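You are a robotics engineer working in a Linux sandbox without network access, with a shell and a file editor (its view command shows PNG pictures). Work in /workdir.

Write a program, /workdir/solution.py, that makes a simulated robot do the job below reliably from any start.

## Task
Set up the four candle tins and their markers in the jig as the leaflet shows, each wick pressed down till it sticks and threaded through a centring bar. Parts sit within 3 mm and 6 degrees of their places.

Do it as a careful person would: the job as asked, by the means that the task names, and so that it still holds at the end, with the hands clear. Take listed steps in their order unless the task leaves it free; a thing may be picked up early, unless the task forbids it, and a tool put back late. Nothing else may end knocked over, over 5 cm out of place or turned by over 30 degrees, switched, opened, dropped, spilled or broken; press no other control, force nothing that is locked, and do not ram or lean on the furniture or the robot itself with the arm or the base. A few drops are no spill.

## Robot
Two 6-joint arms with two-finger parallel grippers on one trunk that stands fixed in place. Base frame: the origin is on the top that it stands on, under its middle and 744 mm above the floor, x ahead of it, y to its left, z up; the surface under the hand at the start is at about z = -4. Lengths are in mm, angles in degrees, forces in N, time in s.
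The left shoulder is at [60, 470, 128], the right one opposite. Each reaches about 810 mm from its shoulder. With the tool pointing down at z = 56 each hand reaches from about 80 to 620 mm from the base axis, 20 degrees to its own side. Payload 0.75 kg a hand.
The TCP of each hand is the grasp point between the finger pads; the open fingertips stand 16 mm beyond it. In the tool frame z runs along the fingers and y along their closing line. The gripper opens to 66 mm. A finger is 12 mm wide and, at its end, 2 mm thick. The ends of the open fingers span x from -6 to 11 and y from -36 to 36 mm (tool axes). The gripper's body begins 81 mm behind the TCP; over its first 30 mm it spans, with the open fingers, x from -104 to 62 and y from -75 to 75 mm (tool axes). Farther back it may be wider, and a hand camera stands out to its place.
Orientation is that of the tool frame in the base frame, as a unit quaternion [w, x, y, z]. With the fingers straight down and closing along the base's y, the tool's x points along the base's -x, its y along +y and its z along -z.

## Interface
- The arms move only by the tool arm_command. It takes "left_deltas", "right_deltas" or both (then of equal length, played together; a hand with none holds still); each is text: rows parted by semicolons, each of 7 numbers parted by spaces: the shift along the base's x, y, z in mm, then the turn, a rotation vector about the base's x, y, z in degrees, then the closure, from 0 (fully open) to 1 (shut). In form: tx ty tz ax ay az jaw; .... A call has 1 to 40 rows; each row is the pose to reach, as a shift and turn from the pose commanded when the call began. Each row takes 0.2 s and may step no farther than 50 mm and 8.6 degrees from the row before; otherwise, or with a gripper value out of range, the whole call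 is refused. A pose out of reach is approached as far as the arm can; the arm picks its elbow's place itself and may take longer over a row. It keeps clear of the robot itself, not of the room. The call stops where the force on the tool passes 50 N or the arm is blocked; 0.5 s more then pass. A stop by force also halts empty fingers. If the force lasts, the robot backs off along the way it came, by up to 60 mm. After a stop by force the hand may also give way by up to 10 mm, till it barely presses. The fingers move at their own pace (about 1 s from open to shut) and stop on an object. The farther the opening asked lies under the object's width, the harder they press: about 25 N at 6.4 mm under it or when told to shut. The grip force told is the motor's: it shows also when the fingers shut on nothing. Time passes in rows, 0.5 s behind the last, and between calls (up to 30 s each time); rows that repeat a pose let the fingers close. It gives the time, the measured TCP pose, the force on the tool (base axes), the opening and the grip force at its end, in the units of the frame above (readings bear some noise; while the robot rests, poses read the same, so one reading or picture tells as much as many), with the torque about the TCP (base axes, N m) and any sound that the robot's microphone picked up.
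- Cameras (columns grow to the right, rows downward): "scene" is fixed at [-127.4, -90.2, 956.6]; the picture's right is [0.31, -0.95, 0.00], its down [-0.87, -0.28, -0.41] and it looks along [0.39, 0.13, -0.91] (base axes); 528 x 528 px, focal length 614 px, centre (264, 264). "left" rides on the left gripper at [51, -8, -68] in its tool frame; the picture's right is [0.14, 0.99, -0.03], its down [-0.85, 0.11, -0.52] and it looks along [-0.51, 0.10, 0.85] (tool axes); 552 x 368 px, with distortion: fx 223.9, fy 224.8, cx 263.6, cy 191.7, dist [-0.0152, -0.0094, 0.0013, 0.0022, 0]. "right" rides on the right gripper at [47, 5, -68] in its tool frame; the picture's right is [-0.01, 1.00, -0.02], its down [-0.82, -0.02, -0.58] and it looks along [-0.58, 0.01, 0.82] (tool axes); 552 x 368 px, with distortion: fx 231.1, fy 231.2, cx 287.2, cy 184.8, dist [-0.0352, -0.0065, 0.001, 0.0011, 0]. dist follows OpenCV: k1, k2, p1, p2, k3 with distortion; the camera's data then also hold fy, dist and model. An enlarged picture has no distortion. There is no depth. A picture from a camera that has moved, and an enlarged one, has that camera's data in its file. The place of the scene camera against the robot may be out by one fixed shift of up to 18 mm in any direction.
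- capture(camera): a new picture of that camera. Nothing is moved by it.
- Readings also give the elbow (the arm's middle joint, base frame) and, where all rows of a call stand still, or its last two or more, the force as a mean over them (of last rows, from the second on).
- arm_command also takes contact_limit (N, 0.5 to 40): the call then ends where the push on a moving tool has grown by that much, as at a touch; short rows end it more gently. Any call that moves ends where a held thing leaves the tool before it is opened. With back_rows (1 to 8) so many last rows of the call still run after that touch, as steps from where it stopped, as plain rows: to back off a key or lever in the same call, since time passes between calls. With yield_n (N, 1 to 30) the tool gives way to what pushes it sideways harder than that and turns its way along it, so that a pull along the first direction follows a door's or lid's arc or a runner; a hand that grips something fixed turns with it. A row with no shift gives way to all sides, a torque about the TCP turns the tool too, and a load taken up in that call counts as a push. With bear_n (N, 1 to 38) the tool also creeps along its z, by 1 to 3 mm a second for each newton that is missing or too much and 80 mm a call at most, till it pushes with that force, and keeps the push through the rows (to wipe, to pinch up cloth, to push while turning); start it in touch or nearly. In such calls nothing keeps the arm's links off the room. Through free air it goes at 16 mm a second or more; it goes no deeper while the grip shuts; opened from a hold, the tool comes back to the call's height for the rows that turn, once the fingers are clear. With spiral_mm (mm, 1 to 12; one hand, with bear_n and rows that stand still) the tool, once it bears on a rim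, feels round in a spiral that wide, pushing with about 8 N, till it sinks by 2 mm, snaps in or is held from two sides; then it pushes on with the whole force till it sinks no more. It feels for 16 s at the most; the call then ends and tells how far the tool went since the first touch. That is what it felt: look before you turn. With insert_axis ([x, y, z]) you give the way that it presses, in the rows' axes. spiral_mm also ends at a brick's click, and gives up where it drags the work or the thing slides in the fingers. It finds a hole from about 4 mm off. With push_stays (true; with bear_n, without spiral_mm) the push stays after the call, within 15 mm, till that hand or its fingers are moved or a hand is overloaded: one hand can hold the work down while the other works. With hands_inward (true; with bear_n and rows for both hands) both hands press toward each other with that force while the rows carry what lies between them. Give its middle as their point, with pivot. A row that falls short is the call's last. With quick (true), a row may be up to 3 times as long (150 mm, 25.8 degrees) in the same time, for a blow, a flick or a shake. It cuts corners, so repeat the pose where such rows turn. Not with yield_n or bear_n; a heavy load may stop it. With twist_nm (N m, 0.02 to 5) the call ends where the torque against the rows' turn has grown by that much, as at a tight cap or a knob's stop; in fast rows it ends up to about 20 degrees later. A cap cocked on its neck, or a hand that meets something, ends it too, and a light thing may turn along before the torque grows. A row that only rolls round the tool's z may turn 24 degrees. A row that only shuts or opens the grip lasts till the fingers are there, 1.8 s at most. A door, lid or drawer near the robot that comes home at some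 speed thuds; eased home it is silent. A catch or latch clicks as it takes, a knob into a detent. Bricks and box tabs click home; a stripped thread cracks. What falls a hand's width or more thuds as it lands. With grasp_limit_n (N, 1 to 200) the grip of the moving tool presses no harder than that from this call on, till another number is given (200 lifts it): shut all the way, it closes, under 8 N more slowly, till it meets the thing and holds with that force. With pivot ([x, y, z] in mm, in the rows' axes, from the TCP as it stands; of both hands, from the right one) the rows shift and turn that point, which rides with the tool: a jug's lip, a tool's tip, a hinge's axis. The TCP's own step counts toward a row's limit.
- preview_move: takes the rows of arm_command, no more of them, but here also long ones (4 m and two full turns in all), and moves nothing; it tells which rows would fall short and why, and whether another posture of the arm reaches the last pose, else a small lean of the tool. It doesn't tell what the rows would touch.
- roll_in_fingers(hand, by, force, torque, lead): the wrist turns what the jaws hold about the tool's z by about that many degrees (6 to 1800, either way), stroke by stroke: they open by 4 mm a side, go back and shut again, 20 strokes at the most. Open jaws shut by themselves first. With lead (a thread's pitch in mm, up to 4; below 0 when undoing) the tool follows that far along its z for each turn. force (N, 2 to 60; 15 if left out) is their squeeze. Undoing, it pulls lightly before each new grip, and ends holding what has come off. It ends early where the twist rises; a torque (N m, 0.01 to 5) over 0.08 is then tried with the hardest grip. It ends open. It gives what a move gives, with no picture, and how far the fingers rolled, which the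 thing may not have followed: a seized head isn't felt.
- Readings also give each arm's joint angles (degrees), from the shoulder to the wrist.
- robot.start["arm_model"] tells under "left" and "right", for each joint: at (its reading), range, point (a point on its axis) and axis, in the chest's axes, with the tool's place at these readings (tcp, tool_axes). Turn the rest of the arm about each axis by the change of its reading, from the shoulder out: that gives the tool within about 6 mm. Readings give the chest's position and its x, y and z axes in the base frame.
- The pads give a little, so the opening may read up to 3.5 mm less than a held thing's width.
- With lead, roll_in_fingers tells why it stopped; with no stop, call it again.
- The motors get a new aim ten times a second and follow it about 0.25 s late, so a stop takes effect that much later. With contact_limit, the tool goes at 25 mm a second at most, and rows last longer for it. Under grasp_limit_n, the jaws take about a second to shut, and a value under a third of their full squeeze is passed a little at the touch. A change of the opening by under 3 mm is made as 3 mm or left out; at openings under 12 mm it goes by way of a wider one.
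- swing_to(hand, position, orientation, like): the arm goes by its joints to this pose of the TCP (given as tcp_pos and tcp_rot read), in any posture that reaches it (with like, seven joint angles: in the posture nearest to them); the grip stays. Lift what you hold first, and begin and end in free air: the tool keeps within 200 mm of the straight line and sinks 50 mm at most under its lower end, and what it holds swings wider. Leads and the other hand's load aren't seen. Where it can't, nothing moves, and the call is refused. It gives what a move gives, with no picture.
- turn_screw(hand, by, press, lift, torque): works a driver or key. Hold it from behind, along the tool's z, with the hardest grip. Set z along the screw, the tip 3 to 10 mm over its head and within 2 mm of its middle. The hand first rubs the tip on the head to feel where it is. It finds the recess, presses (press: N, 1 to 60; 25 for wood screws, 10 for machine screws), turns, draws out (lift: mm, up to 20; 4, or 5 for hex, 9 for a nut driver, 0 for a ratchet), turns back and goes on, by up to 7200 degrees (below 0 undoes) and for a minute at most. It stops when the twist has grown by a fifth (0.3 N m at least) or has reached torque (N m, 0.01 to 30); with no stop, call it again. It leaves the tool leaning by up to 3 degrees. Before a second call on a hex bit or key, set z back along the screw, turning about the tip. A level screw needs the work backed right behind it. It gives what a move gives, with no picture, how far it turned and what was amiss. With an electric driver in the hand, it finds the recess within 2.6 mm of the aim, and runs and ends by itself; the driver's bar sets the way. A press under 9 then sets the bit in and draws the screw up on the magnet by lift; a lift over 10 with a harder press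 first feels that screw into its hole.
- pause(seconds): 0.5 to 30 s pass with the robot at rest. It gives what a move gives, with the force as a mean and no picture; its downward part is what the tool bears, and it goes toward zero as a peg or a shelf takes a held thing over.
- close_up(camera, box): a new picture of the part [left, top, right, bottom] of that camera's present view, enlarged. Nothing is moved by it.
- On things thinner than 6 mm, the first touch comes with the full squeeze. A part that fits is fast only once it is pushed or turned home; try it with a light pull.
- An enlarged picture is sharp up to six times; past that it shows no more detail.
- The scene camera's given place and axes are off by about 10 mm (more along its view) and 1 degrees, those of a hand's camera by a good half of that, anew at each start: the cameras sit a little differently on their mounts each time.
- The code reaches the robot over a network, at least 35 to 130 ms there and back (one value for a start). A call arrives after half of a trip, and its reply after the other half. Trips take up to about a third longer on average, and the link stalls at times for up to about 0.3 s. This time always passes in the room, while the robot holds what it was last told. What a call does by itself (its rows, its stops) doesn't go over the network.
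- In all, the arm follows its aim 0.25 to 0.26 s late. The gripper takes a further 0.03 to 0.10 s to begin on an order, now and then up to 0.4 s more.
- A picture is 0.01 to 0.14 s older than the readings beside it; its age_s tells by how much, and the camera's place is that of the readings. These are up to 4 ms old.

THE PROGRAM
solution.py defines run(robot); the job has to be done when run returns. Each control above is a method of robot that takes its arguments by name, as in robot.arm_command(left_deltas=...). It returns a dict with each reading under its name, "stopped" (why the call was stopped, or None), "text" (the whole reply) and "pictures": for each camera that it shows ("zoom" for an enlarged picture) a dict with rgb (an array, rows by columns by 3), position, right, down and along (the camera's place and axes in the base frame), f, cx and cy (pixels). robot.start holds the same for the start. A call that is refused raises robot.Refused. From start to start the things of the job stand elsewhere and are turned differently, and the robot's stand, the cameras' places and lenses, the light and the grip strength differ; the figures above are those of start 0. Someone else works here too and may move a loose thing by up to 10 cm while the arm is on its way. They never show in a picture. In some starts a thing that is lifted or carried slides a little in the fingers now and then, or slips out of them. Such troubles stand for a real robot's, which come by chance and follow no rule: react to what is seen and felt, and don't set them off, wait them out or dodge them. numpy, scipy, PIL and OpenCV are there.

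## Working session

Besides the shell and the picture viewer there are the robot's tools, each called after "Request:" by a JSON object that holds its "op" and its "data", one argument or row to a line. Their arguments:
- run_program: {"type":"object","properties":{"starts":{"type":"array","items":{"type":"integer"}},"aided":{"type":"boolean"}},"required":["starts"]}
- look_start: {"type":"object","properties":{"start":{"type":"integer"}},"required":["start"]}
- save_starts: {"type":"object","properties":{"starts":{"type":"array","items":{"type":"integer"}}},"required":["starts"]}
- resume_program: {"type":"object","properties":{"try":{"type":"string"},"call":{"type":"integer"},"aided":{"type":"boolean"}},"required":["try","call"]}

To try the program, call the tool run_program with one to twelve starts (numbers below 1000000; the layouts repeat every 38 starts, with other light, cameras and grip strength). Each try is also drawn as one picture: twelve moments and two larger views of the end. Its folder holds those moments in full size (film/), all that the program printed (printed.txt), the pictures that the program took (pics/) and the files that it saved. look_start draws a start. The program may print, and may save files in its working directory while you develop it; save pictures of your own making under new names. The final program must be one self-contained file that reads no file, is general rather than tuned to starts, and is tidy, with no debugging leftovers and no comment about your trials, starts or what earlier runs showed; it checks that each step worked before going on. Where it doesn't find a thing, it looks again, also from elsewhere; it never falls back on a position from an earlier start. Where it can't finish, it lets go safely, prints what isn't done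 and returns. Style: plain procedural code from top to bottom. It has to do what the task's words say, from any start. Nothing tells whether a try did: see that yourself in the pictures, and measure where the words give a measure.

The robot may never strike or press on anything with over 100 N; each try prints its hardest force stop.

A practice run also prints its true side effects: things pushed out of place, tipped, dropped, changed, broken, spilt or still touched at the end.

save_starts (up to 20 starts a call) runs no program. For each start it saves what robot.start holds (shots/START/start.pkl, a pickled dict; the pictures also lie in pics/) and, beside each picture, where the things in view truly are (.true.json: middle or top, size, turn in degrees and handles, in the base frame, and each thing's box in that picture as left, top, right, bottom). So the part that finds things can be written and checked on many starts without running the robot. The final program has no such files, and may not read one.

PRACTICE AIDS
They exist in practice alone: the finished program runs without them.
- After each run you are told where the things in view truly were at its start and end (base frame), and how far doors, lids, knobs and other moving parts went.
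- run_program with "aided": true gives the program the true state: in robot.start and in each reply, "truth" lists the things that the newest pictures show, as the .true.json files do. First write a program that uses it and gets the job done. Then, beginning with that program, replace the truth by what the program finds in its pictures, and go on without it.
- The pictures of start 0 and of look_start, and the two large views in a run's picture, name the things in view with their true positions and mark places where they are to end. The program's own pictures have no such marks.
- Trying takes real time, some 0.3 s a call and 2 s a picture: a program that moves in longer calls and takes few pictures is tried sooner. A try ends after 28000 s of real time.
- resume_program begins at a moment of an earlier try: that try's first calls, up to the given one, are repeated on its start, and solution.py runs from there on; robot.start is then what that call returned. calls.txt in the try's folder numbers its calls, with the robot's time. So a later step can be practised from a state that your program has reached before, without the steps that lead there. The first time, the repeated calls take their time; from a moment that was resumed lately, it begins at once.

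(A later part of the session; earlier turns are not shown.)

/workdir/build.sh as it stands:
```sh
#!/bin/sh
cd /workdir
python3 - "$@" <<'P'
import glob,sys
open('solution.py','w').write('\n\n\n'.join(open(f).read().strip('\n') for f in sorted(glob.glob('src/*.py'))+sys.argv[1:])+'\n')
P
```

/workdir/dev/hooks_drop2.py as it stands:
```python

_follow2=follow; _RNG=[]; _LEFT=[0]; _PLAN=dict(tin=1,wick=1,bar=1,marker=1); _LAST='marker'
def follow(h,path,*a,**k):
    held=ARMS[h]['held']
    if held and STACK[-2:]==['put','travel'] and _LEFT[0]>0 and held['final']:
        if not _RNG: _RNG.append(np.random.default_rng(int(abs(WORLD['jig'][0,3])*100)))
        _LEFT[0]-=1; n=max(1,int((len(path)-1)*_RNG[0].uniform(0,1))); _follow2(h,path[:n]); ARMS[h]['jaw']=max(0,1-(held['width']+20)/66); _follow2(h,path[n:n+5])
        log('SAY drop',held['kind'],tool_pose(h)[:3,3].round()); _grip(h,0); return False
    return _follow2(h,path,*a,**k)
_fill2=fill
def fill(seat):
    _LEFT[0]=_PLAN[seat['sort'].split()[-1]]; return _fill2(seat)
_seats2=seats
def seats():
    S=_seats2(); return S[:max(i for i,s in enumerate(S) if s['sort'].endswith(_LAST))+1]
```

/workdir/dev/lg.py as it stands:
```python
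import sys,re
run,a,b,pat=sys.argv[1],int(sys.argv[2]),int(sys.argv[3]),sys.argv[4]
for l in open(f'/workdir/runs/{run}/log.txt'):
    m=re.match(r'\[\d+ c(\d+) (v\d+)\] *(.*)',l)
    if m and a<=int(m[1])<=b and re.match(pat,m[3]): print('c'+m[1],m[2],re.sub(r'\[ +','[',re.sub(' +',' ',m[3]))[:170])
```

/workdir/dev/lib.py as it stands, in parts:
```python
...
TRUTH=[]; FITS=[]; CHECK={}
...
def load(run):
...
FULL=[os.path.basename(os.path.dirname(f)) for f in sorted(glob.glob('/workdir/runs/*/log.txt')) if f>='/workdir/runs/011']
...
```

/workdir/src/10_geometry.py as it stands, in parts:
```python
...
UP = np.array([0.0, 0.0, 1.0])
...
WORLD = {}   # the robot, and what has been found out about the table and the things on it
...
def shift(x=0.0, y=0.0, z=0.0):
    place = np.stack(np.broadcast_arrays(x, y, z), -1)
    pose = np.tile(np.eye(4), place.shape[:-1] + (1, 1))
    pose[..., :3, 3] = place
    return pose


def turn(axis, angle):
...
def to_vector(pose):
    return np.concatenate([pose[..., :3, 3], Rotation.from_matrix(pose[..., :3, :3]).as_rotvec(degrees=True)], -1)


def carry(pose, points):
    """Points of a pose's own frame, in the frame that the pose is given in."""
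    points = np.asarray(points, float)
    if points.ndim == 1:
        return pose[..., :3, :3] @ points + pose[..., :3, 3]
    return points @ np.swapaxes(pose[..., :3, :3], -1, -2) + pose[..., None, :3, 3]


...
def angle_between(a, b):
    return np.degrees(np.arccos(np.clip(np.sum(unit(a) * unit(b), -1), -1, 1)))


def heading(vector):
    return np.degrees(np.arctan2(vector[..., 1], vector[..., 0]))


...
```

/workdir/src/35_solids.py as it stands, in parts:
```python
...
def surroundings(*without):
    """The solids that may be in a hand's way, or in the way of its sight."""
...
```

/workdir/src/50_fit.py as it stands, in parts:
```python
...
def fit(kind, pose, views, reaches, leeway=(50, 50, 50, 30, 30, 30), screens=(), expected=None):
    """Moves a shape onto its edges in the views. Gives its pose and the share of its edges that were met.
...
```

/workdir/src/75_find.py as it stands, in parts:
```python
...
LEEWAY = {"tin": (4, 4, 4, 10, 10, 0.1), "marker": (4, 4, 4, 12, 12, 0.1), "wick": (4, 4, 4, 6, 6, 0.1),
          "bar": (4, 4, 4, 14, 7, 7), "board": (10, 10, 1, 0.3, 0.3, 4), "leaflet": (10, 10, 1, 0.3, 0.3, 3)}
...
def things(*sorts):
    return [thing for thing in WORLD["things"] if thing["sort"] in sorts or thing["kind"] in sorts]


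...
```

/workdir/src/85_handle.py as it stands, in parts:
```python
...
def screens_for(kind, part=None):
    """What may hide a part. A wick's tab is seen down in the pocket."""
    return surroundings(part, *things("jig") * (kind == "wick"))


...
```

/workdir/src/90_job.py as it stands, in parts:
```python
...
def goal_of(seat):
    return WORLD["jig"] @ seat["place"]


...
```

```bash
cd /workdir && export OMP_NUM_THREADS=1 OPENBLAS_NUM_THREADS=1 && ls runs | tail -5 && for d in runs/017_*; do echo == $d; grep -E "SAY|= False|= None|Trace" $d/log.txt | grep -v "follow_jig\|review" | sed 's/^\[[0-9]* \(c[0-9]*\) v[0-9]*\] */\1 /' | cut -c1-200 | tr '\n' ';' | cut -c1-2200; echo; done
```

```text
016_start51
017_start47
017_start54
017_start56
017_start57
== runs/017_start47
c216 SAY fakejig 61 [258.8  37.1  27.9];c223 SAY jig [258.7  36.9  27.9];c223 put = False;c312 take = False;c318 identify tin [375.1 300.5  35.9] #3 = None;c332 seek = None;c339 SAY fakejig 65 [258.7  36.9  27.9];c346 SAY jig [258.9  36.9  27.9];c346 put = False;c408 SAY fakejig 56 [258.9  36.9  27.9];c415 SAY jig [258.8  37.7  27.9];c415 put = False;c544 SAY fakejig 60 [258.8  37.7  27.9];c544 travel right [366.4  19.1 133.9]t180.0 = False;c544 put = False;c544 travel right [366.4  19.1 133.9]t180.0 = False;c544 put = False;c579 SAY jig [258.9  37.1  27.9];c579 put = False;c646 SAY fakejig 87 [258.9  37.1  27.9];c653 SAY jig [258.9  37.3  27.9];c653 put = False;c751 SAY jig [258.9  37.7  27.9];c760 SAY t0.3/0 t0.6/0 t1.3/0 t0.7/0 w0.6/0 w0.5/0 w1.3/0 w0.2/0 b1.1/0/0 b0.6/0/0 b1.3/0/2 b0.2/0/0 m0.2/0 m0.6/0;

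== runs/017_start54
c215 SAY fakejig 56 [263.7  35.4  21.9];c222 SAY jig [263.5  35.3  21.9];c222 put = False;c327 SAY fakejig 48 [263.5  35.3  21.9];c334 SAY jig [263.8  35.4  21.9];c334 put = False;c402 SAY fakejig 53 [263.8  35.4  21.9];c402 travel right [207.3 154.4 144.3]t170.0 = False;c402 put = False;c402 travel right [207.3 154.4 144.3]t170.0 = False;c402 put = False;c439 SAY jig [263.5  35.4  21.9];c439 put = False;c534 SAY fakejig 84 [263.5  35.4  21.9];c534 travel right [325.7 188.9 128.1]t160.0 = False;c534 put = False;c534 travel right [325.7 188.9 128.1]t160.0 = False;c534 put = False;c571 SAY jig [263.6  35.4  21.9];c571 put = False;c641 SAY fakejig 20 [263.6  35.4  21.9];c648 SAY jig [263.5  35.3  21.9];c648 put = False;c782 SAY jig [263.4  35.5  21.9];c793 SAY t0.5/0 t1.6/0 t1.3/0 t0.9/0 w1.3/0 w0.9/0 w0.5/0 w1.6/0 b1.3/0/0 b0.9/0/0 b1.2/0/0 b0.6/0/0 m1.0/0 m0.6/0;

== runs/017_start56
c217 SAY fakejig 80 [317.2  31.2  24.8];c217 travel left [473.6  17.6 111.3]t180.0 = False;c217 put = False;c217 travel left [473.6  17.6 111.3]t180.0 = False;c217 put = False;c258 SAY jig [317.1  30.9  24.8];c258 put = False;c322 SAY fakejig 92 [317.1  30.9  24.8];c330 SAY jig [317.   31.2  24.8];c330 put = False;c393 SAY fakejig 86 [317.   31.2  24.8];c393 travel right [330.8 189.1 148. ]t150.0 = False;c393 put = False;c393 travel right [330.8 189.1 148. ]t150.0 = False;c393 put = False;c402 lower = False;c409 lower = False;c416 lower = False;c423 lower = False;c424 put = False;c432 lower = False;c439 lower = False;c446 lower = False;c453 lower = False;c454 put = False;c462 lower = False;c469 lower = False;c476 lower = False;c483 lower = False;c484 put = False;c525 SAY jig [317.1  31.   24.8];c525 put = False;c628 SAY fakejig 34 [317.1  31.   24.8];c636 SAY jig [317.4  31.3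  24.8];c636 put = False;c732 SAY fakejig 93 [317.4  31.3  24.8];c732 travel right [492.4  19.3 130.6]t170.0 = False;c732 put = False;c732 travel right [492.4  19.3 130.6]t170.0 = False;c732 put = False;c771 SAY jig [317.1  31.3  24.8];c771 put = False;c909 SAY jig [317.1  31.3  24.8];c918 SAY t2.2/0 t1.7/0 t1.2/0 t0.6/0 w1.0/0 w0.9/0 w2.3/0 w1.8/0 b0.7/0/-1 b0.8/0/0 b2.8/0/-1 b2.7/0/-2 m0.9/0 m1.2/0;

== runs/017_start57
c216 SAY fakejig 75 [212.7  82.8  21.7];c223 SAY jig [212.5  82.1  21.7];c223 put = False;c325 SAY fakejig 77 [212.5  82.1  21.7];c332 SAY jig [212.5  81.9  21.7];c332 put = False;c396 SAY fakejig 66 [212.5  81.9  21.7];c396 travel right [323.3  83.4 141.3]t170.0 = False;c396 put = False;c396 travel right [323.3  83.4 141.3]t170.0 = False;c396 put = False;c436 SAY jig [212.8  82.8  21.7];c436 put = False;c532 SAY fakejig 75 [212.8  82.8  21.7];c539 SAY jig [212.9  83.2  21.7];c539 put = False;c645 SAY fakejig 52 [212.9  83.2  21.7];c652 SAY jig [212.7  83.1  21.7];c652 put = False;c743 SAY jig [212.8  83.1  21.7];c752 SAY t1.0/0 t0.6/0 t0.6/0 t0.8/0 w0.8/0 w0.6/0 w0.6/0 w1.0/0 b0.8/0/-1 b0.6/0/0 b0.5/0/-1 b0.9/0/0 m0.6/0 m0.1/0;
```

```bash
cd /workdir && export OMP_NUM_THREADS=1 OPENBLAS_NUM_THREADS=1 && python3 dev/lg.py 017_start56 380 412 . | cut -c1-200; echo ...; python3 dev/lg.py 017_start56 424 500 'put|let_go|grip|identify|set_aside|REPLY' | cut -c1-200
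cat > dev/t_err.py <<'E'
exec(open('dev/lib.py').read())
for run in [r for r in FULL if r>=sys.argv[1]]:
    load(run)
    if not any(TRUTH): continue
    T=max((t for t in TRUTH[-4:] if t),key=len); j=[x for x in T if x['name']=='wicking jig'][0]; s=(j['size'][0]+j['size'][1])/400; E=[]
    J=shift(*j['centre'])@shift(z=15*s)@turn('z',heading(WORLD['jig'][:3,0]))
    for seat in WORLD['seats']:
        g=seat['place'][:3,3]/WORLD['scale']*s; X=[carry(inv(J),x['centre'])-g for x in T if all(w in x['name'] for w in seat['sort'].split())]; E.append(min(X,key=norm))
    E=np.array(E); m=E.mean(0)
    print(run,f"scale {WORLD['scale']:.3f}/{s:.3f} yaw {heading(WORLD['jig'][:3,0]):.1f}/{j['yaw']}",'mean',m,'xy',' '.join(f'{norm(e[:2]):.1f}' for e in E))
E
python3 dev/t_err.py 011
```

```text
c386 v165 fit 39 tin 0.93 shift [0.6 -0.2 -0.3] turn [1.1 0.8 0. ] | true-est [-0.9 -0.3 0.4] tilt 0/1.3
c386 v165 sits_in = True
c386 v165 fill = True
c386 v165 fill wick[-67.7 -43.5] ...
c387 v165 plan #4 [370. 91.8 52.6]t0.0 = <right wick[398.1 -137.6 46.8]t0.1 cost 0.0 lean 30,30 spot [3. 0. 20.9] -> [370. 91.8 52.6]t0.0 True>
c387 v165 take <right wick[398.1 -137.6 46.8]t0.1 cost 0.0 lean 30,30 spot [3. 0. 20.9] -> [370. 91.8 52.6]t0.0 True> ...
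c388 v165 grip right 18 17.1
c390 v166 fit 40 wick 0.93 shift [-0. -0. -0.] turn [0. -0. 0.] | true-est [1.9 0.8 0.6] tilt 0/0.1
c391 v166 settle True 0 [-0.4 0.4 0.8]
c392 v166 grip right 0 1.0
c393 v166 take = True
c393 v166 SAY fakejig 86 [317. 31.2 24.8]
c393 v166 put right [331.6 190.2 52.6]t0.0 True ...
c393 v166 travel right [330.8 189.1 148. ]t150.0 = False
c393 v166 put = False
c393 v166 put right [331.6 190.2 52.6]t0.0 True ...
c393 v166 travel right [330.8 189.1 148. ]t150.0 = False
c393 v166 put = False
c394 v166 grip right 0 1.0
c394 v166 set_aside right ...
c394 v166 put right [440. 0. 32.6]t0.0 False ...
c396 v166 lower right [440. 0. 32.6]t0.0 False [0. 0. 0.]t0.0 ...
c398 v168 fit 41 wick 0.91 shift [-0.1 0.1 -0.4] turn [-0. -0.2 -0. ] H0 | true-est [2.2 -39.1 -43.6] tilt 0/0.3
c402 v170 fit 42 wick 0.80 shift [-0.9 -0.6 0.7] turn [-0.7 3.4 0. ] H1 | true-est [-4.1 -40.6 -13.7] tilt 0/1.6
c402 v170 settle False 0 [5.2 2. 22.5]
c402 v170 lower = False
c403 v170 lower right [440. 0. 32.6]t0.0 False [0. 0. 0.]t0.0 ...
c405 v172 fit 43 wick 0.85 shift [-0.1 0.8 0.8] turn [0.5 -0.2 -0. ] H1 | true-est [-4.3 -40.8 -45.9] tilt 0/1.7
c409 v174 fit 44 wick 0.81 shift [-1.1 -0.7 -0.9] turn [-1.1 2.4 0. ] H1 | true-est [-1.8 -42.5 -13.7] tilt 0/0.7
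c409 v174 settle False 0 [2.4 4.1 22.5]
c409 v174 lower = False
c410 v174 lower right [440. 0. 32.6]t0.0 False [0. 0. 0.]t0.0 ...
c412 v176 fit 45 wick 0.84 shift [-0.1 0.1 0.1] turn [0.1 -0.2 -0. ] H0 | true-est [-2. -42.9 -45.9] tilt 0/0.9
...
c424 v182 put = False
c424 v182 put right [440. 0. 32.6]t0.0 False ...
c454 v198 put = False
c454 v198 put right [440. 0. 32.6]t0.0 False ...
c484 v214 put = False
c484 v214 put right [398.1 -137.6 46.8]t0.1 False ...
c499 v220 put = True
c499 v220 set_aside = True
c500 v220 grip right 18 17.5Traceback (most recent call last):
  File "/workdir/dev/t_err.py", line 7, in <module>
    for seat in WORLD['seats']:
                ~~~~~^^^^^^^^^
KeyError: 'seats'
```

```bash
cd /workdir && export OMP_NUM_THREADS=1 OPENBLAS_NUM_THREADS=1 && sed -i "s/if not any(TRUTH): continue/if not any(TRUTH) or 'seats' not in WORLD: continue/" dev/t_err.py && python3 dev/t_err.py 011
```

```text
013_start41 scale 0.975/0.973 yaw 14.5/15.0 mean [ 0.52 -0.5   0.52] xy 1.4 2.1 1.2 1.4 1.2 1.4 1.4 2.1 0.2 0.4 1.4 1.2 1.0 0.3
013_start44 scale 0.968/0.965 yaw -106.6/-106.0 mean [-0.26  0.05  0.8 ] xy 0.1 1.3 0.1 1.1 1.3 1.1 0.1 0.1 1.1 1.1 0.9 0.1 0.7 1.1
013_start46 scale 0.929/0.927 yaw -170.0/-170.0 mean [-0.17 -0.27  0.01] xy 1.2 0.3 0.4 0.5 0.4 0.5 1.2 0.3 0.7 1.2 1.2 0.7 0.3 0.4
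013_start50 scale 0.984/0.983 yaw -177.4/-177.0 mean [-0.66  0.14 -0.12] xy 1.3 0.6 0.4 0.7 0.4 0.7 1.3 0.6 0.4 0.7 1.6 1.2 0.4 0.4
013_start52 scale 0.992/0.990 yaw 96.2/97.0 mean [ 0.01 -0.63  0.46] xy 1.2 0.8 0.5 1.4 0.5 1.4 1.2 0.8 0.5 1.4 1.2 0.8 1.0 0.8
013_start53 scale 0.926/0.925 yaw -91.9/-92.0 mean [-0.61  0.28  0.1 ] xy 0.9 1.1 0.7 0.5 0.7 0.5 0.9 1.1 0.7 0.5 0.9 1.1 1.3 0.3
015_start39 scale 0.937/0.935 yaw -4.6/-4.0 mean [ 0.13 -1.15  0.02] xy 0.6 1.4 1.5 2.1 1.5 2.1 0.6 1.4 0.5 2.1 1.6 2.3 0.6 0.7
015_start40 scale 0.965/0.965 yaw -119.2/-119.0 mean [-0.22  0.02 -0.06] xy 0.5 1.2 0.5 0.1 0.1 1.2 0.5 0.5 0.1 1.2 0.5 1.1 0.8 0.3
015_start42 scale 0.994/0.995 yaw -90.9/-92.0 mean [-1.41  0.2   0.42] xy 0.8 2.4 1.6 1.8 1.6 1.8 0.8 2.4 1.6 2.4 1.7 3.3 1.4 1.2
015_start43 scale 0.936/0.935 yaw -90.5/-90.0 mean [-0.64 -0.29  0.59] xy 0.1 0.4 1.1 1.9 1.1 1.9 0.1 0.4 2.0 1.9 0.1 1.3 0.7 0.8
016_start45 scale 0.950/0.948 yaw -66.9/-67.0 mean [0.38 0.14 0.57] xy 0.4 1.2 0.8 0.7 0.8 0.4 0.7 1.2
016_start49 scale 0.954/0.953 yaw -175.0/-175.0 mean [-0.06 -0.43 -0.1 ] xy 0.9 0.4 0.9 0.7 0.9 0.7 0.9 0.4
016_start51 scale 0.998/1.000 yaw 152.3/152.0 mean [-0.37 -0.61  0.3 ] xy 1.7 0.7 0.8 0.8 0.8 0.7 0.8 1.7
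017_start47 scale 0.983/0.983 yaw 39.6/40.0 mean [-0.3  -0.35 -0.12] xy 0.2 0.5 1.3 0.6 0.6 0.5 1.3 0.2 1.1 0.5 1.3 0.2 0.2 0.5
017_start54 scale 0.998/1.000 yaw -86.7/-87.0 mean [-0.29  0.25  0.1 ] xy 0.4 1.6 1.3 0.7 1.3 0.7 0.4 1.6 1.3 0.7 1.1 0.6 0.8 0.5
017_start56 scale 0.968/0.970 yaw -163.9/-163.0 mean [-0.5   0.18  0.33] xy 2.2 1.7 1.4 0.6 0.8 0.6 2.2 1.7 0.2 0.6 2.7 2.6 1.0 1.2
017_start57 scale 0.936/0.935 yaw 72.9/73.0 mean [ 0.03 -0.15  0.02] xy 1.1 0.5 0.6 0.7 0.7 0.6 0.5 1.1 0.8 0.6 0.5 0.9 0.6 0.0
```

```bash
cd /workdir && export OMP_NUM_THREADS=1 OPENBLAS_NUM_THREADS=1 && cat > dev/t_err2.py <<'E'
exec(open('dev/lib.py').read())
ALL=[]
for run in [r for r in FULL if r>=sys.argv[1]]:
    V=load(run)
    if 'seats' not in WORLD: continue
    views=[v for v in V if v['tag']==('review',)][-4:]; S=surroundings(things('jig')[0]); W=[]
    for v in views:
        p,sh=fit('jig',WORLD['jig'],[v],(4,3,2,1,1),(3,3,3,.5,.5,.5),S)
        if sh>.6: v['pose']=WORLD['jig']@inv(p)@v['pose']; W.append(v)
    o=[]
    for seat in WORLD['seats']:
        k=seat['sort'].split()[-1]; g=goal_of(seat); part=min(things(k),key=lambda t:norm((t['pose']-g)[:3,3]))
        p,sh=fit(k,part['pose'],W,(2,1.3,1,.8),LEEWAY[k],screens_for(k,part)); e=to_vector(inv(g)@p@turn('z',180*(abs(heading((inv(g)@p)[:3,0]))>90)))
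        o.append(f"{k[0]}{norm(e[:2]):.1f}"); ALL.append((k,norm(e[:2]),e[2],angle_between(p[:3,2],UP),abs(e[5])))
    print(run,len(W),*o,flush=True)
for k in('tin','wick','bar','marker'):
    A=np.array([a[1:] for a in ALL if a[0]==k]); print(k,len(A),'mean',A.mean(0),'max',abs(A).max(0))
E
python3 dev/t_err2.py 013
```

```text
013_start41 4 t1.4 t1.7 t0.8 t1.0 w0.4 w0.8 w1.1 w0.9 b0.7 b0.9 b0.3 b0.9 m0.5 m0.5
013_start44 4 t1.4 t0.7 t0.5 t0.3 w0.9 w1.1 w0.7 w0.5 b1.5 b1.5 b0.6 b0.9 m0.1 m0.3
013_start46 4 t1.7 t1.1 t0.5 t0.3 w0.0 w0.6 w1.2 w0.5 b1.1 b0.4 b0.6 b0.7 m0.8 m0.7
013_start50 4 t0.5 t0.9 t0.5 t0.9 w0.1 w0.7 w0.4 w1.0 b0.3 b0.5 b1.0 b1.9 m0.5 m0.8
013_start52 4 t0.7 t0.7 t0.5 t0.9 w0.3 w0.7 w0.6 w0.7 b0.4 b1.5 b0.8 b0.6 m0.6 m0.3
013_start53 4 t1.4 t1.5 t1.1 t1.6 w0.2 w0.9 w1.0 w1.3 b0.9 b0.9 b0.6 b0.6 m0.7 m0.5
014_start12673 4 t1.4 t1.1 t1.1 t1.0 w1.3 w0.9 w0.5 w0.9 b0.5 b0.7 b0.3 b0.6 m0.3 m0.4
014_start1998 4 t1.1 t0.7 t0.2 t0.9 w0.2 w0.3 w0.9 w0.9 b1.0 b0.5 b0.5 b0.9 m0.5 m0.4
014_start29542 4 t0.4 t0.8 t0.6 t1.3 w0.3 w1.1 w0.2 w0.5 b0.7 b1.7 b0.7 b0.1 m0.7 m0.5
014_start342059 4 t1.5 t0.1 t0.7 t1.1 w0.8 w0.9 w0.7 w0.4 b1.7 b0.7 b0.7 b1.2 m0.2 m0.3
014_start3838 4 t1.2 t0.9 t1.1 t1.1 w1.2 w1.0 w0.8 w0.5 b1.0 b0.3 b0.6 b1.5 m0.6 m0.2
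014_start570018 4 t0.9 t0.8 t1.0 t0.4 w0.4 w0.5 w1.4 w0.7 b0.9 b0.9 b1.7 b1.1 m0.3 m0.2
014_start760442 4 t1.2 t0.5 t1.2 t1.0 w0.4 w0.7 w1.3 w0.4 b1.4 b1.4 b1.3 b0.8 m0.9 m1.5
014_start89119 4 t0.7 t0.8 t0.8 t0.4 w1.1 w0.7 w0.7 w0.2 b0.5 b0.5 b0.8 b0.3 m0.6 m0.5
015_start39 4 t1.5 t1.0 t1.4 t2.6 w1.9 w0.7 w1.1 w0.6 b0.8 b0.8 b1.8 b1.3 m0.5 m0.4
015_start40 4 t1.5 t1.2 t1.2 t0.2 w0.1 w1.2 w0.2 w1.1 b0.7 b2.0 b0.5 b1.3 m0.6 m0.5
015_start42 4 t1.3 t1.3 t0.8 t0.2 w0.9 w0.7 w1.0 w1.3 b1.9 b0.9 b2.0 b2.1 m0.5 m0.5
015_start43 4 t0.4 t1.9 t1.1 t1.2 w0.6 w1.3 w0.7 w0.9 b1.1 b1.3 b1.4 b1.8 m0.4 m1.1
016_start45 4 t0.3 t0.8 t0.8 t1.0 w0.5 w0.4 w0.6 w0.8
016_start49 4 t1.3 t0.9 t1.0 t0.8 w1.1 w0.6 w0.9 w0.4
016_start51 4 t1.6 t0.8 t0.4 t1.1 w0.9 w0.6 w0.2 w0.7
017_start47 4 t0.6 t1.6 t0.7 t1.4 w0.3 w0.9 w0.5 w0.2 b1.0 b0.4 b1.1 b0.1 m0.8 m0.6
017_start54 4 t0.6 t1.3 t0.6 t1.3 w0.5 w1.2 w0.6 w1.1 b0.5 b0.7 b0.8 b1.1 m0.6 m0.2
017_start56 4 t1.3 t1.1 t0.6 t0.6 w0.7 w0.2 w1.1 w1.0 b0.8 b0.2 b1.8 b1.8 m0.4 m0.3
017_start57 4 t0.6 t0.8 t0.8 t0.3 w0.2 w0.7 w0.4 w0.5 b0.6 b1.2 b0.1 b0.4 m0.2 m0.3
tin 100 mean [ 0.95 -0.16  1.75  0.01] max [2.61 2.33 4.55 0.04]
wick 100 mean [0.72 0.6  0.41 0.  ] max [1.9  1.15 1.47 0.  ]
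bar 88 mean [0.93 0.09 1.18 0.24] max [2.08 0.44 4.4  2.29]
marker 44 mean [0.5  0.06 1.25 0.  ] max [1.5  1.33 3.97 0.01]
```

```bash
cd /workdir && cp -r src /tmp/src_bak5 && head -2 dev/hooks_drop2.py && ./build.sh dev/hooks1.py dev/hooks_drop2.py && python3 -c "import solution" && echo built
```

```text
_follow2=follow; _RNG=[]; _LEFT=[0]; _PLAN=dict(tin=1,wick=1,bar=1,marker=1); _LAST='marker'
built
```

Request:
{"op": "run_program", "data": {
  "starts": [48,59,60,62],
  "aided": true
}}

```text
start 48: the program ran to its end; ended at 6436 s after 4528 calls; force stops 0; side effects: none; picture: runs/018_start48/film.png
truly, at the start (base frame, mm): wicking jig middle [216.0, 34.0, 8.0], turned 99.0 degrees; black candle tin middle [363.0, 374.0, 31.0], turned 28.0 degrees; black candle tin middle [374.0, 295.0, 31.0], turned -30.0 degrees; gold candle tin middle [249.0, 410.0, 31.0], turned -110.0 degrees; gold candle tin middle [248.0, 260.0, 31.0], turned -65.0 degrees; centring bar middle [216.0, -220.0, 12.0], turned -169.0 degrees; centring bar middle [295.0, -231.0, 18.0], turned -32.0 degrees; centring bar middle [469.0, -111.0, 2.0], turned 128.0 degrees; centring bar middle [410.0, -264.0, 18.0], turned -57.0 degrees; purple scent marker middle [146.0, 237.0, 4.0], turned 91.0 degrees; yellow scent marker middle [81.0, 277.0, 11.0], turned -153.0 degrees; tabbed wick middle [265.0, -149.0, 44.0], turned -59.0 degrees; tabbed wick middle [322.0, -155.0, 44.0], turned -116.0 degrees; tabbed wick middle [378.0, -161.0, 44.0], turned 178.0 degrees; tabbed wick middle [434.0, -167.0, 44.0], turned -7.0 degrees; wick board middle [343.0, -216.0, 2.0], turned -96.0 degrees
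truly, at the end (base frame, mm): wicking jig middle [216.0, 34.0, 8.0], turned 99.0 degrees; black candle tin middle [184.0, -39.0, 31.0], turned 88.0 degrees; black candle tin middle [171.0, 45.0, 31.0], turned 86.0 degrees; gold candle tin middle [269.0, -24.0, 31.0], turned 9.0 degrees; gold candle tin middle [255.0, 59.0, 31.0], turned -61.0 degrees; centring bar middle [216.0, -220.0, 12.0], turned -170.0 degrees; centring bar middle [294.0, -232.0, 18.0], turned -32.0 degrees; centring bar middle [469.0, -111.0, 2.0], turned 128.0 degrees; centring bar middle [409.0, -265.0, 18.0], turned -57.0 degrees; purple scent marker middle [146.0, 237.0, 4.0], turned 91.0 degrees; yellow scent marker middle [81.0, 277.0, 11.0], turned -153.0 degrees; tabbed wick middle [269.0, -24.0, 50.0], turned 136.0 degrees; tabbed wick middle [60.0, 100.0, 30.0], turned 114.0 degrees; tabbed wick middle [255.0, 59.0, 50.0], turned 110.0 degrees; tabbed wick middle [171.0, 45.0, 50.0], turned 47.0 degrees; tin board middle [293.0, 322.0, 2.0], turned -89.0 degrees
Not done: the wick at x = -66, y = 43 mm in the jig.
Not done: the bar at x = 19, y = -43 mm in the jig.
Not done: the bar at x = 19, y = 43 mm in the jig.
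Not done: the bar at x = -66, y = -43 mm in the jig.
Not done: the bar at x = -66, y = 43 mm in the jig.
Not done: the yellow marker at x = 83, y = -43 mm in the jig.
Not done: the purple marker at x = 83, y = 43 mm in the jig.

start 59: the program ran to its end; ended at 4691 s after 2380 calls; force stops 0; side effects: none; picture: runs/018_start59/film.png
truly, at the start (base frame, mm): wicking jig middle [335.0, 57.0, 12.0], turned 16.0 degrees; black candle tin middle [433.0, 379.0, 36.0], turned 29.0 degrees; black candle tin middle [367.0, 400.0, 36.0], turned 95.0 degrees; gold candle tin middle [434.0, 283.0, 36.0], turned -36.0 degrees; gold candle tin middle [288.0, 284.0, 36.0], turned 172.0 degrees; centring bar middle [230.0, -191.0, 6.0], turned 71.0 degrees; centring bar middle [459.0, -238.0, 23.0], turned -47.0 degrees; centring bar middle [403.0, -212.0, 23.0], turned -97.0 degrees; centring bar middle [459.0, -85.0, 23.0], turned 172.0 degrees; purple scent marker middle [165.0, 248.0, 16.0], turned 45.0 degrees; yellow scent marker middle [140.0, 305.0, 16.0], turned -36.0 degrees; tabbed wick middle [287.0, -120.0, 50.0], turned 17.0 degrees; tabbed wick middle [347.0, -117.0, 50.0], turned -113.0 degrees; tabbed wick middle [407.0, -115.0, 50.0], turned -19.0 degrees; tabbed wick middle [467.0, -113.0, 50.0], turned 24.0 degrees; wick board middle [379.0, -178.0, 6.0], turned -88.0 degrees
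truly, at the end (base frame, mm): wicking jig middle [335.0, 57.0, 12.0], turned 16.0 degrees; black candle tin middle [256.0, 81.0, 36.0], turned 24.0 degrees; black candle tin middle [342.0, 104.0, 36.0], turned -86.0 degrees; gold candle tin middle [367.0, 18.0, 36.0], turned 173.0 degrees; gold candle tin middle [280.0, -6.0, 36.0], turned 18.0 degrees; centring bar middle [368.0, 18.0, 60.0], turned -164.0 degrees; centring bar middle [342.0, 103.0, 60.0], turned -165.0 degrees; centring bar middle [281.0, -6.0, 60.0], turned -165.0 degrees; centring bar middle [256.0, 80.0, 60.0], turned 16.0 degrees; purple scent marker middle [406.0, 125.0, 35.0], turned -48.0 degrees; yellow scent marker middle [432.0, 38.0, 35.0], turned 100.0 degrees; tabbed wick middle [342.0, 104.0, 56.0], turned 83.0 degrees; tabbed wick middle [280.0, -6.0, 56.0], turned -31.0 degrees; tabbed wick middle [367.0, 18.0, 56.0], turned -60.0 degrees; tabbed wick middle [256.0, 81.0, 56.0], turned -50.0 degrees; tin board middle [368.0, 345.0, 6.0], turned -90.0 degrees

start 60: the program ran to its end; ended at 2539 s after 1377 calls; force stops 0; side effects: none; picture: runs/018_start60/film.png
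truly, at the start (base frame, mm): wicking jig middle [219.0, 38.0, 7.0], turned -8.0 degrees; black candle tin middle [336.0, 353.0, 30.0], turned 171.0 degrees; black candle tin middle [284.0, 264.0, 30.0], turned -149.0 degrees; gold candle tin middle [368.0, 250.0, 30.0], turned -28.0 degrees; gold candle tin middle [401.0, 356.0, 30.0], turned 121.0 degrees; centring bar middle [172.0, -235.0, 18.0], turned 82.0 degrees; centring bar middle [283.0, -242.0, 18.0], turned 58.0 degrees; centring bar middle [416.0, -123.0, 1.0], turned -75.0 degrees; centring bar middle [425.0, -246.0, 2.0], turned 83.0 degrees; purple scent marker middle [156.0, 317.0, 11.0], turned -154.0 degrees; yellow scent marker middle [170.0, 390.0, 11.0], turned -73.0 degrees; tabbed wick middle [206.0, -156.0, 43.0], turned 0.0 degrees; tabbed wick middle [261.0, -164.0, 43.0], turned -58.0 degrees; tabbed wick middle [316.0, -173.0, 43.0], turned 136.0 degrees; tabbed wick middle [371.0, -181.0, 43.0], turned -120.0 degrees; tin board middle [324.0, 316.0, 2.0], turned -97.0 degrees
truly, at the end (base frame, mm): wicking jig middle [219.0, 38.0, 7.0], turned -8.0 degrees; black candle tin middle [161.0, 90.0, 30.0], turned -114.0 degrees; black candle tin middle [244.0, 77.0, 30.0], turned -178.0 degrees; gold candle tin middle [150.0, 7.0, 30.0], turned -69.0 degrees; gold candle tin middle [231.0, -5.0, 30.0], turned 139.0 degrees; centring bar middle [160.0, 89.0, 52.0], turned 172.0 degrees; centring bar middle [231.0, -5.0, 52.0], turned 172.0 degrees; centring bar middle [244.0, 78.0, 52.0], turned 171.0 degrees; centring bar middle [150.0, 6.0, 52.0], turned 172.0 degrees; purple scent marker middle [306.0, 68.0, 28.0], turned 170.0 degrees; yellow scent marker middle [294.0, -15.0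, 28.0], turned 139.0 degrees; tabbed wick middle [231.0, -5.0, 48.0], turned 2.0 degrees; tabbed wick middle [244.0, 77.0, 48.0], turned -100.0 degrees; tabbed wick middle [161.0, 90.0, 48.0], turned 127.0 degrees; tabbed wick middle [150.0, 7.0, 48.0], turned -158.0 degrees; tin board middle [324.0, 316.0, 2.0], turned -97.0 degrees

start 62: the program ran to its end; ended at 4020 s after 1704 calls; force stops 0; side effects: wt wick3 was dropped, not set down; picture: runs/018_start62/film.png
truly, at the start (base frame, mm): wicking jig middle [344.0, 74.0, 8.0], turned 156.0 degrees; black candle tin middle [486.0, 362.0, 32.0], turned 125.0 degrees; black candle tin middle [484.0, 287.0, 32.0], turned -95.0 degrees; gold candle tin middle [340.0, 392.0, 32.0], turned -14.0 degrees; gold candle tin middle [357.0, 306.0, 32.0], turned 136.0 degrees; centring bar middle [190.0, -135.0, 1.0], turned 6.0 degrees; centring bar middle [465.0, -92.0, 2.0], turned 158.0 degrees; centring bar middle [338.0, -223.0, 19.0], turned 22.0 degrees; centring bar middle [399.0, -256.0, 19.0], turned 11.0 degrees; purple scent marker middle [204.0, 265.0, 12.0], turned -145.0 degrees; yellow scent marker middle [237.0, 353.0, 12.0], turned 128.0 degrees; tabbed wick middle [276.0, -144.0, 46.0], turned -151.0 degrees; tabbed wick middle [335.0, -146.0, 46.0], turned 149.0 degrees; tabbed wick middle [395.0, -149.0, 46.0], turned -176.0 degrees; tabbed wick middle [455.0, -152.0, 46.0], turned 82.0 degrees; wick board middle [362.0, -209.0, 2.0], turned -93.0 degrees
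truly, at the end (base frame, mm): wicking jig middle [344.0, 74.0, 8.0], turned 156.0 degrees; black candle tin middle [308.0, 41.0, 32.0], turned 52.0 degrees; black candle tin middle [389.0, 4.0, 32.0], turned -80.0 degrees; gold candle tin middle [344.0, 123.0, 32.0], turned -8.0 degrees; gold candle tin middle [425.0, 86.0, 32.0], turned -75.0 degrees; centring bar middle [190.0, -135.0, 1.0], turned 6.0 degrees; centring bar middle [465.0, -92.0, 2.0], turned 158.0 degrees; centring bar middle [338.0, -223.0, 19.0], turned 22.0 degrees; centring bar middle [399.0, -257.0, 19.0], turned 11.0 degrees; purple scent marker middle [204.0, 265.0, 12.0], turned -145.0 degrees; yellow scent marker middle [237.0, 353.0, 12.0], turned 128.0 degrees; tabbed wick middle [374.0, 123.0, 27.0], turned 178.0 degrees; tabbed wick middle [335.0, -146.0, 46.0], turned 149.0 degrees; tabbed wick middle [395.0, -149.0, 46.0], turned -176.0 degrees; tabbed wick middle [458.0, -146.0, 49.0], turned 80.0 degrees; tin board middle [384.0, 310.0, 2.0], turned -103.0 degrees
Not done: the wick at x = -70, y = -45 mm in the jig.
Not done: the wick at x = 20, y = -45 mm in the jig.
Not done: the wick at x = -70, y = 45 mm in the jig.
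Not done: the wick at x = 20, y = 45 mm in the jig.
Not done: the bar at x = -70, y = -45 mm in the jig.
Not done: the bar at x = 20, y = -45 mm in the jig.
Not done: the bar at x = -70, y = 45 mm in the jig.
Not done: the bar at x = 20, y = 45 mm in the jig.
Not done: the purple marker at x = 88, y = 45 mm in the jig.
Not done: the yellow marker at x = 88, y = -45 mm in the jig.
```

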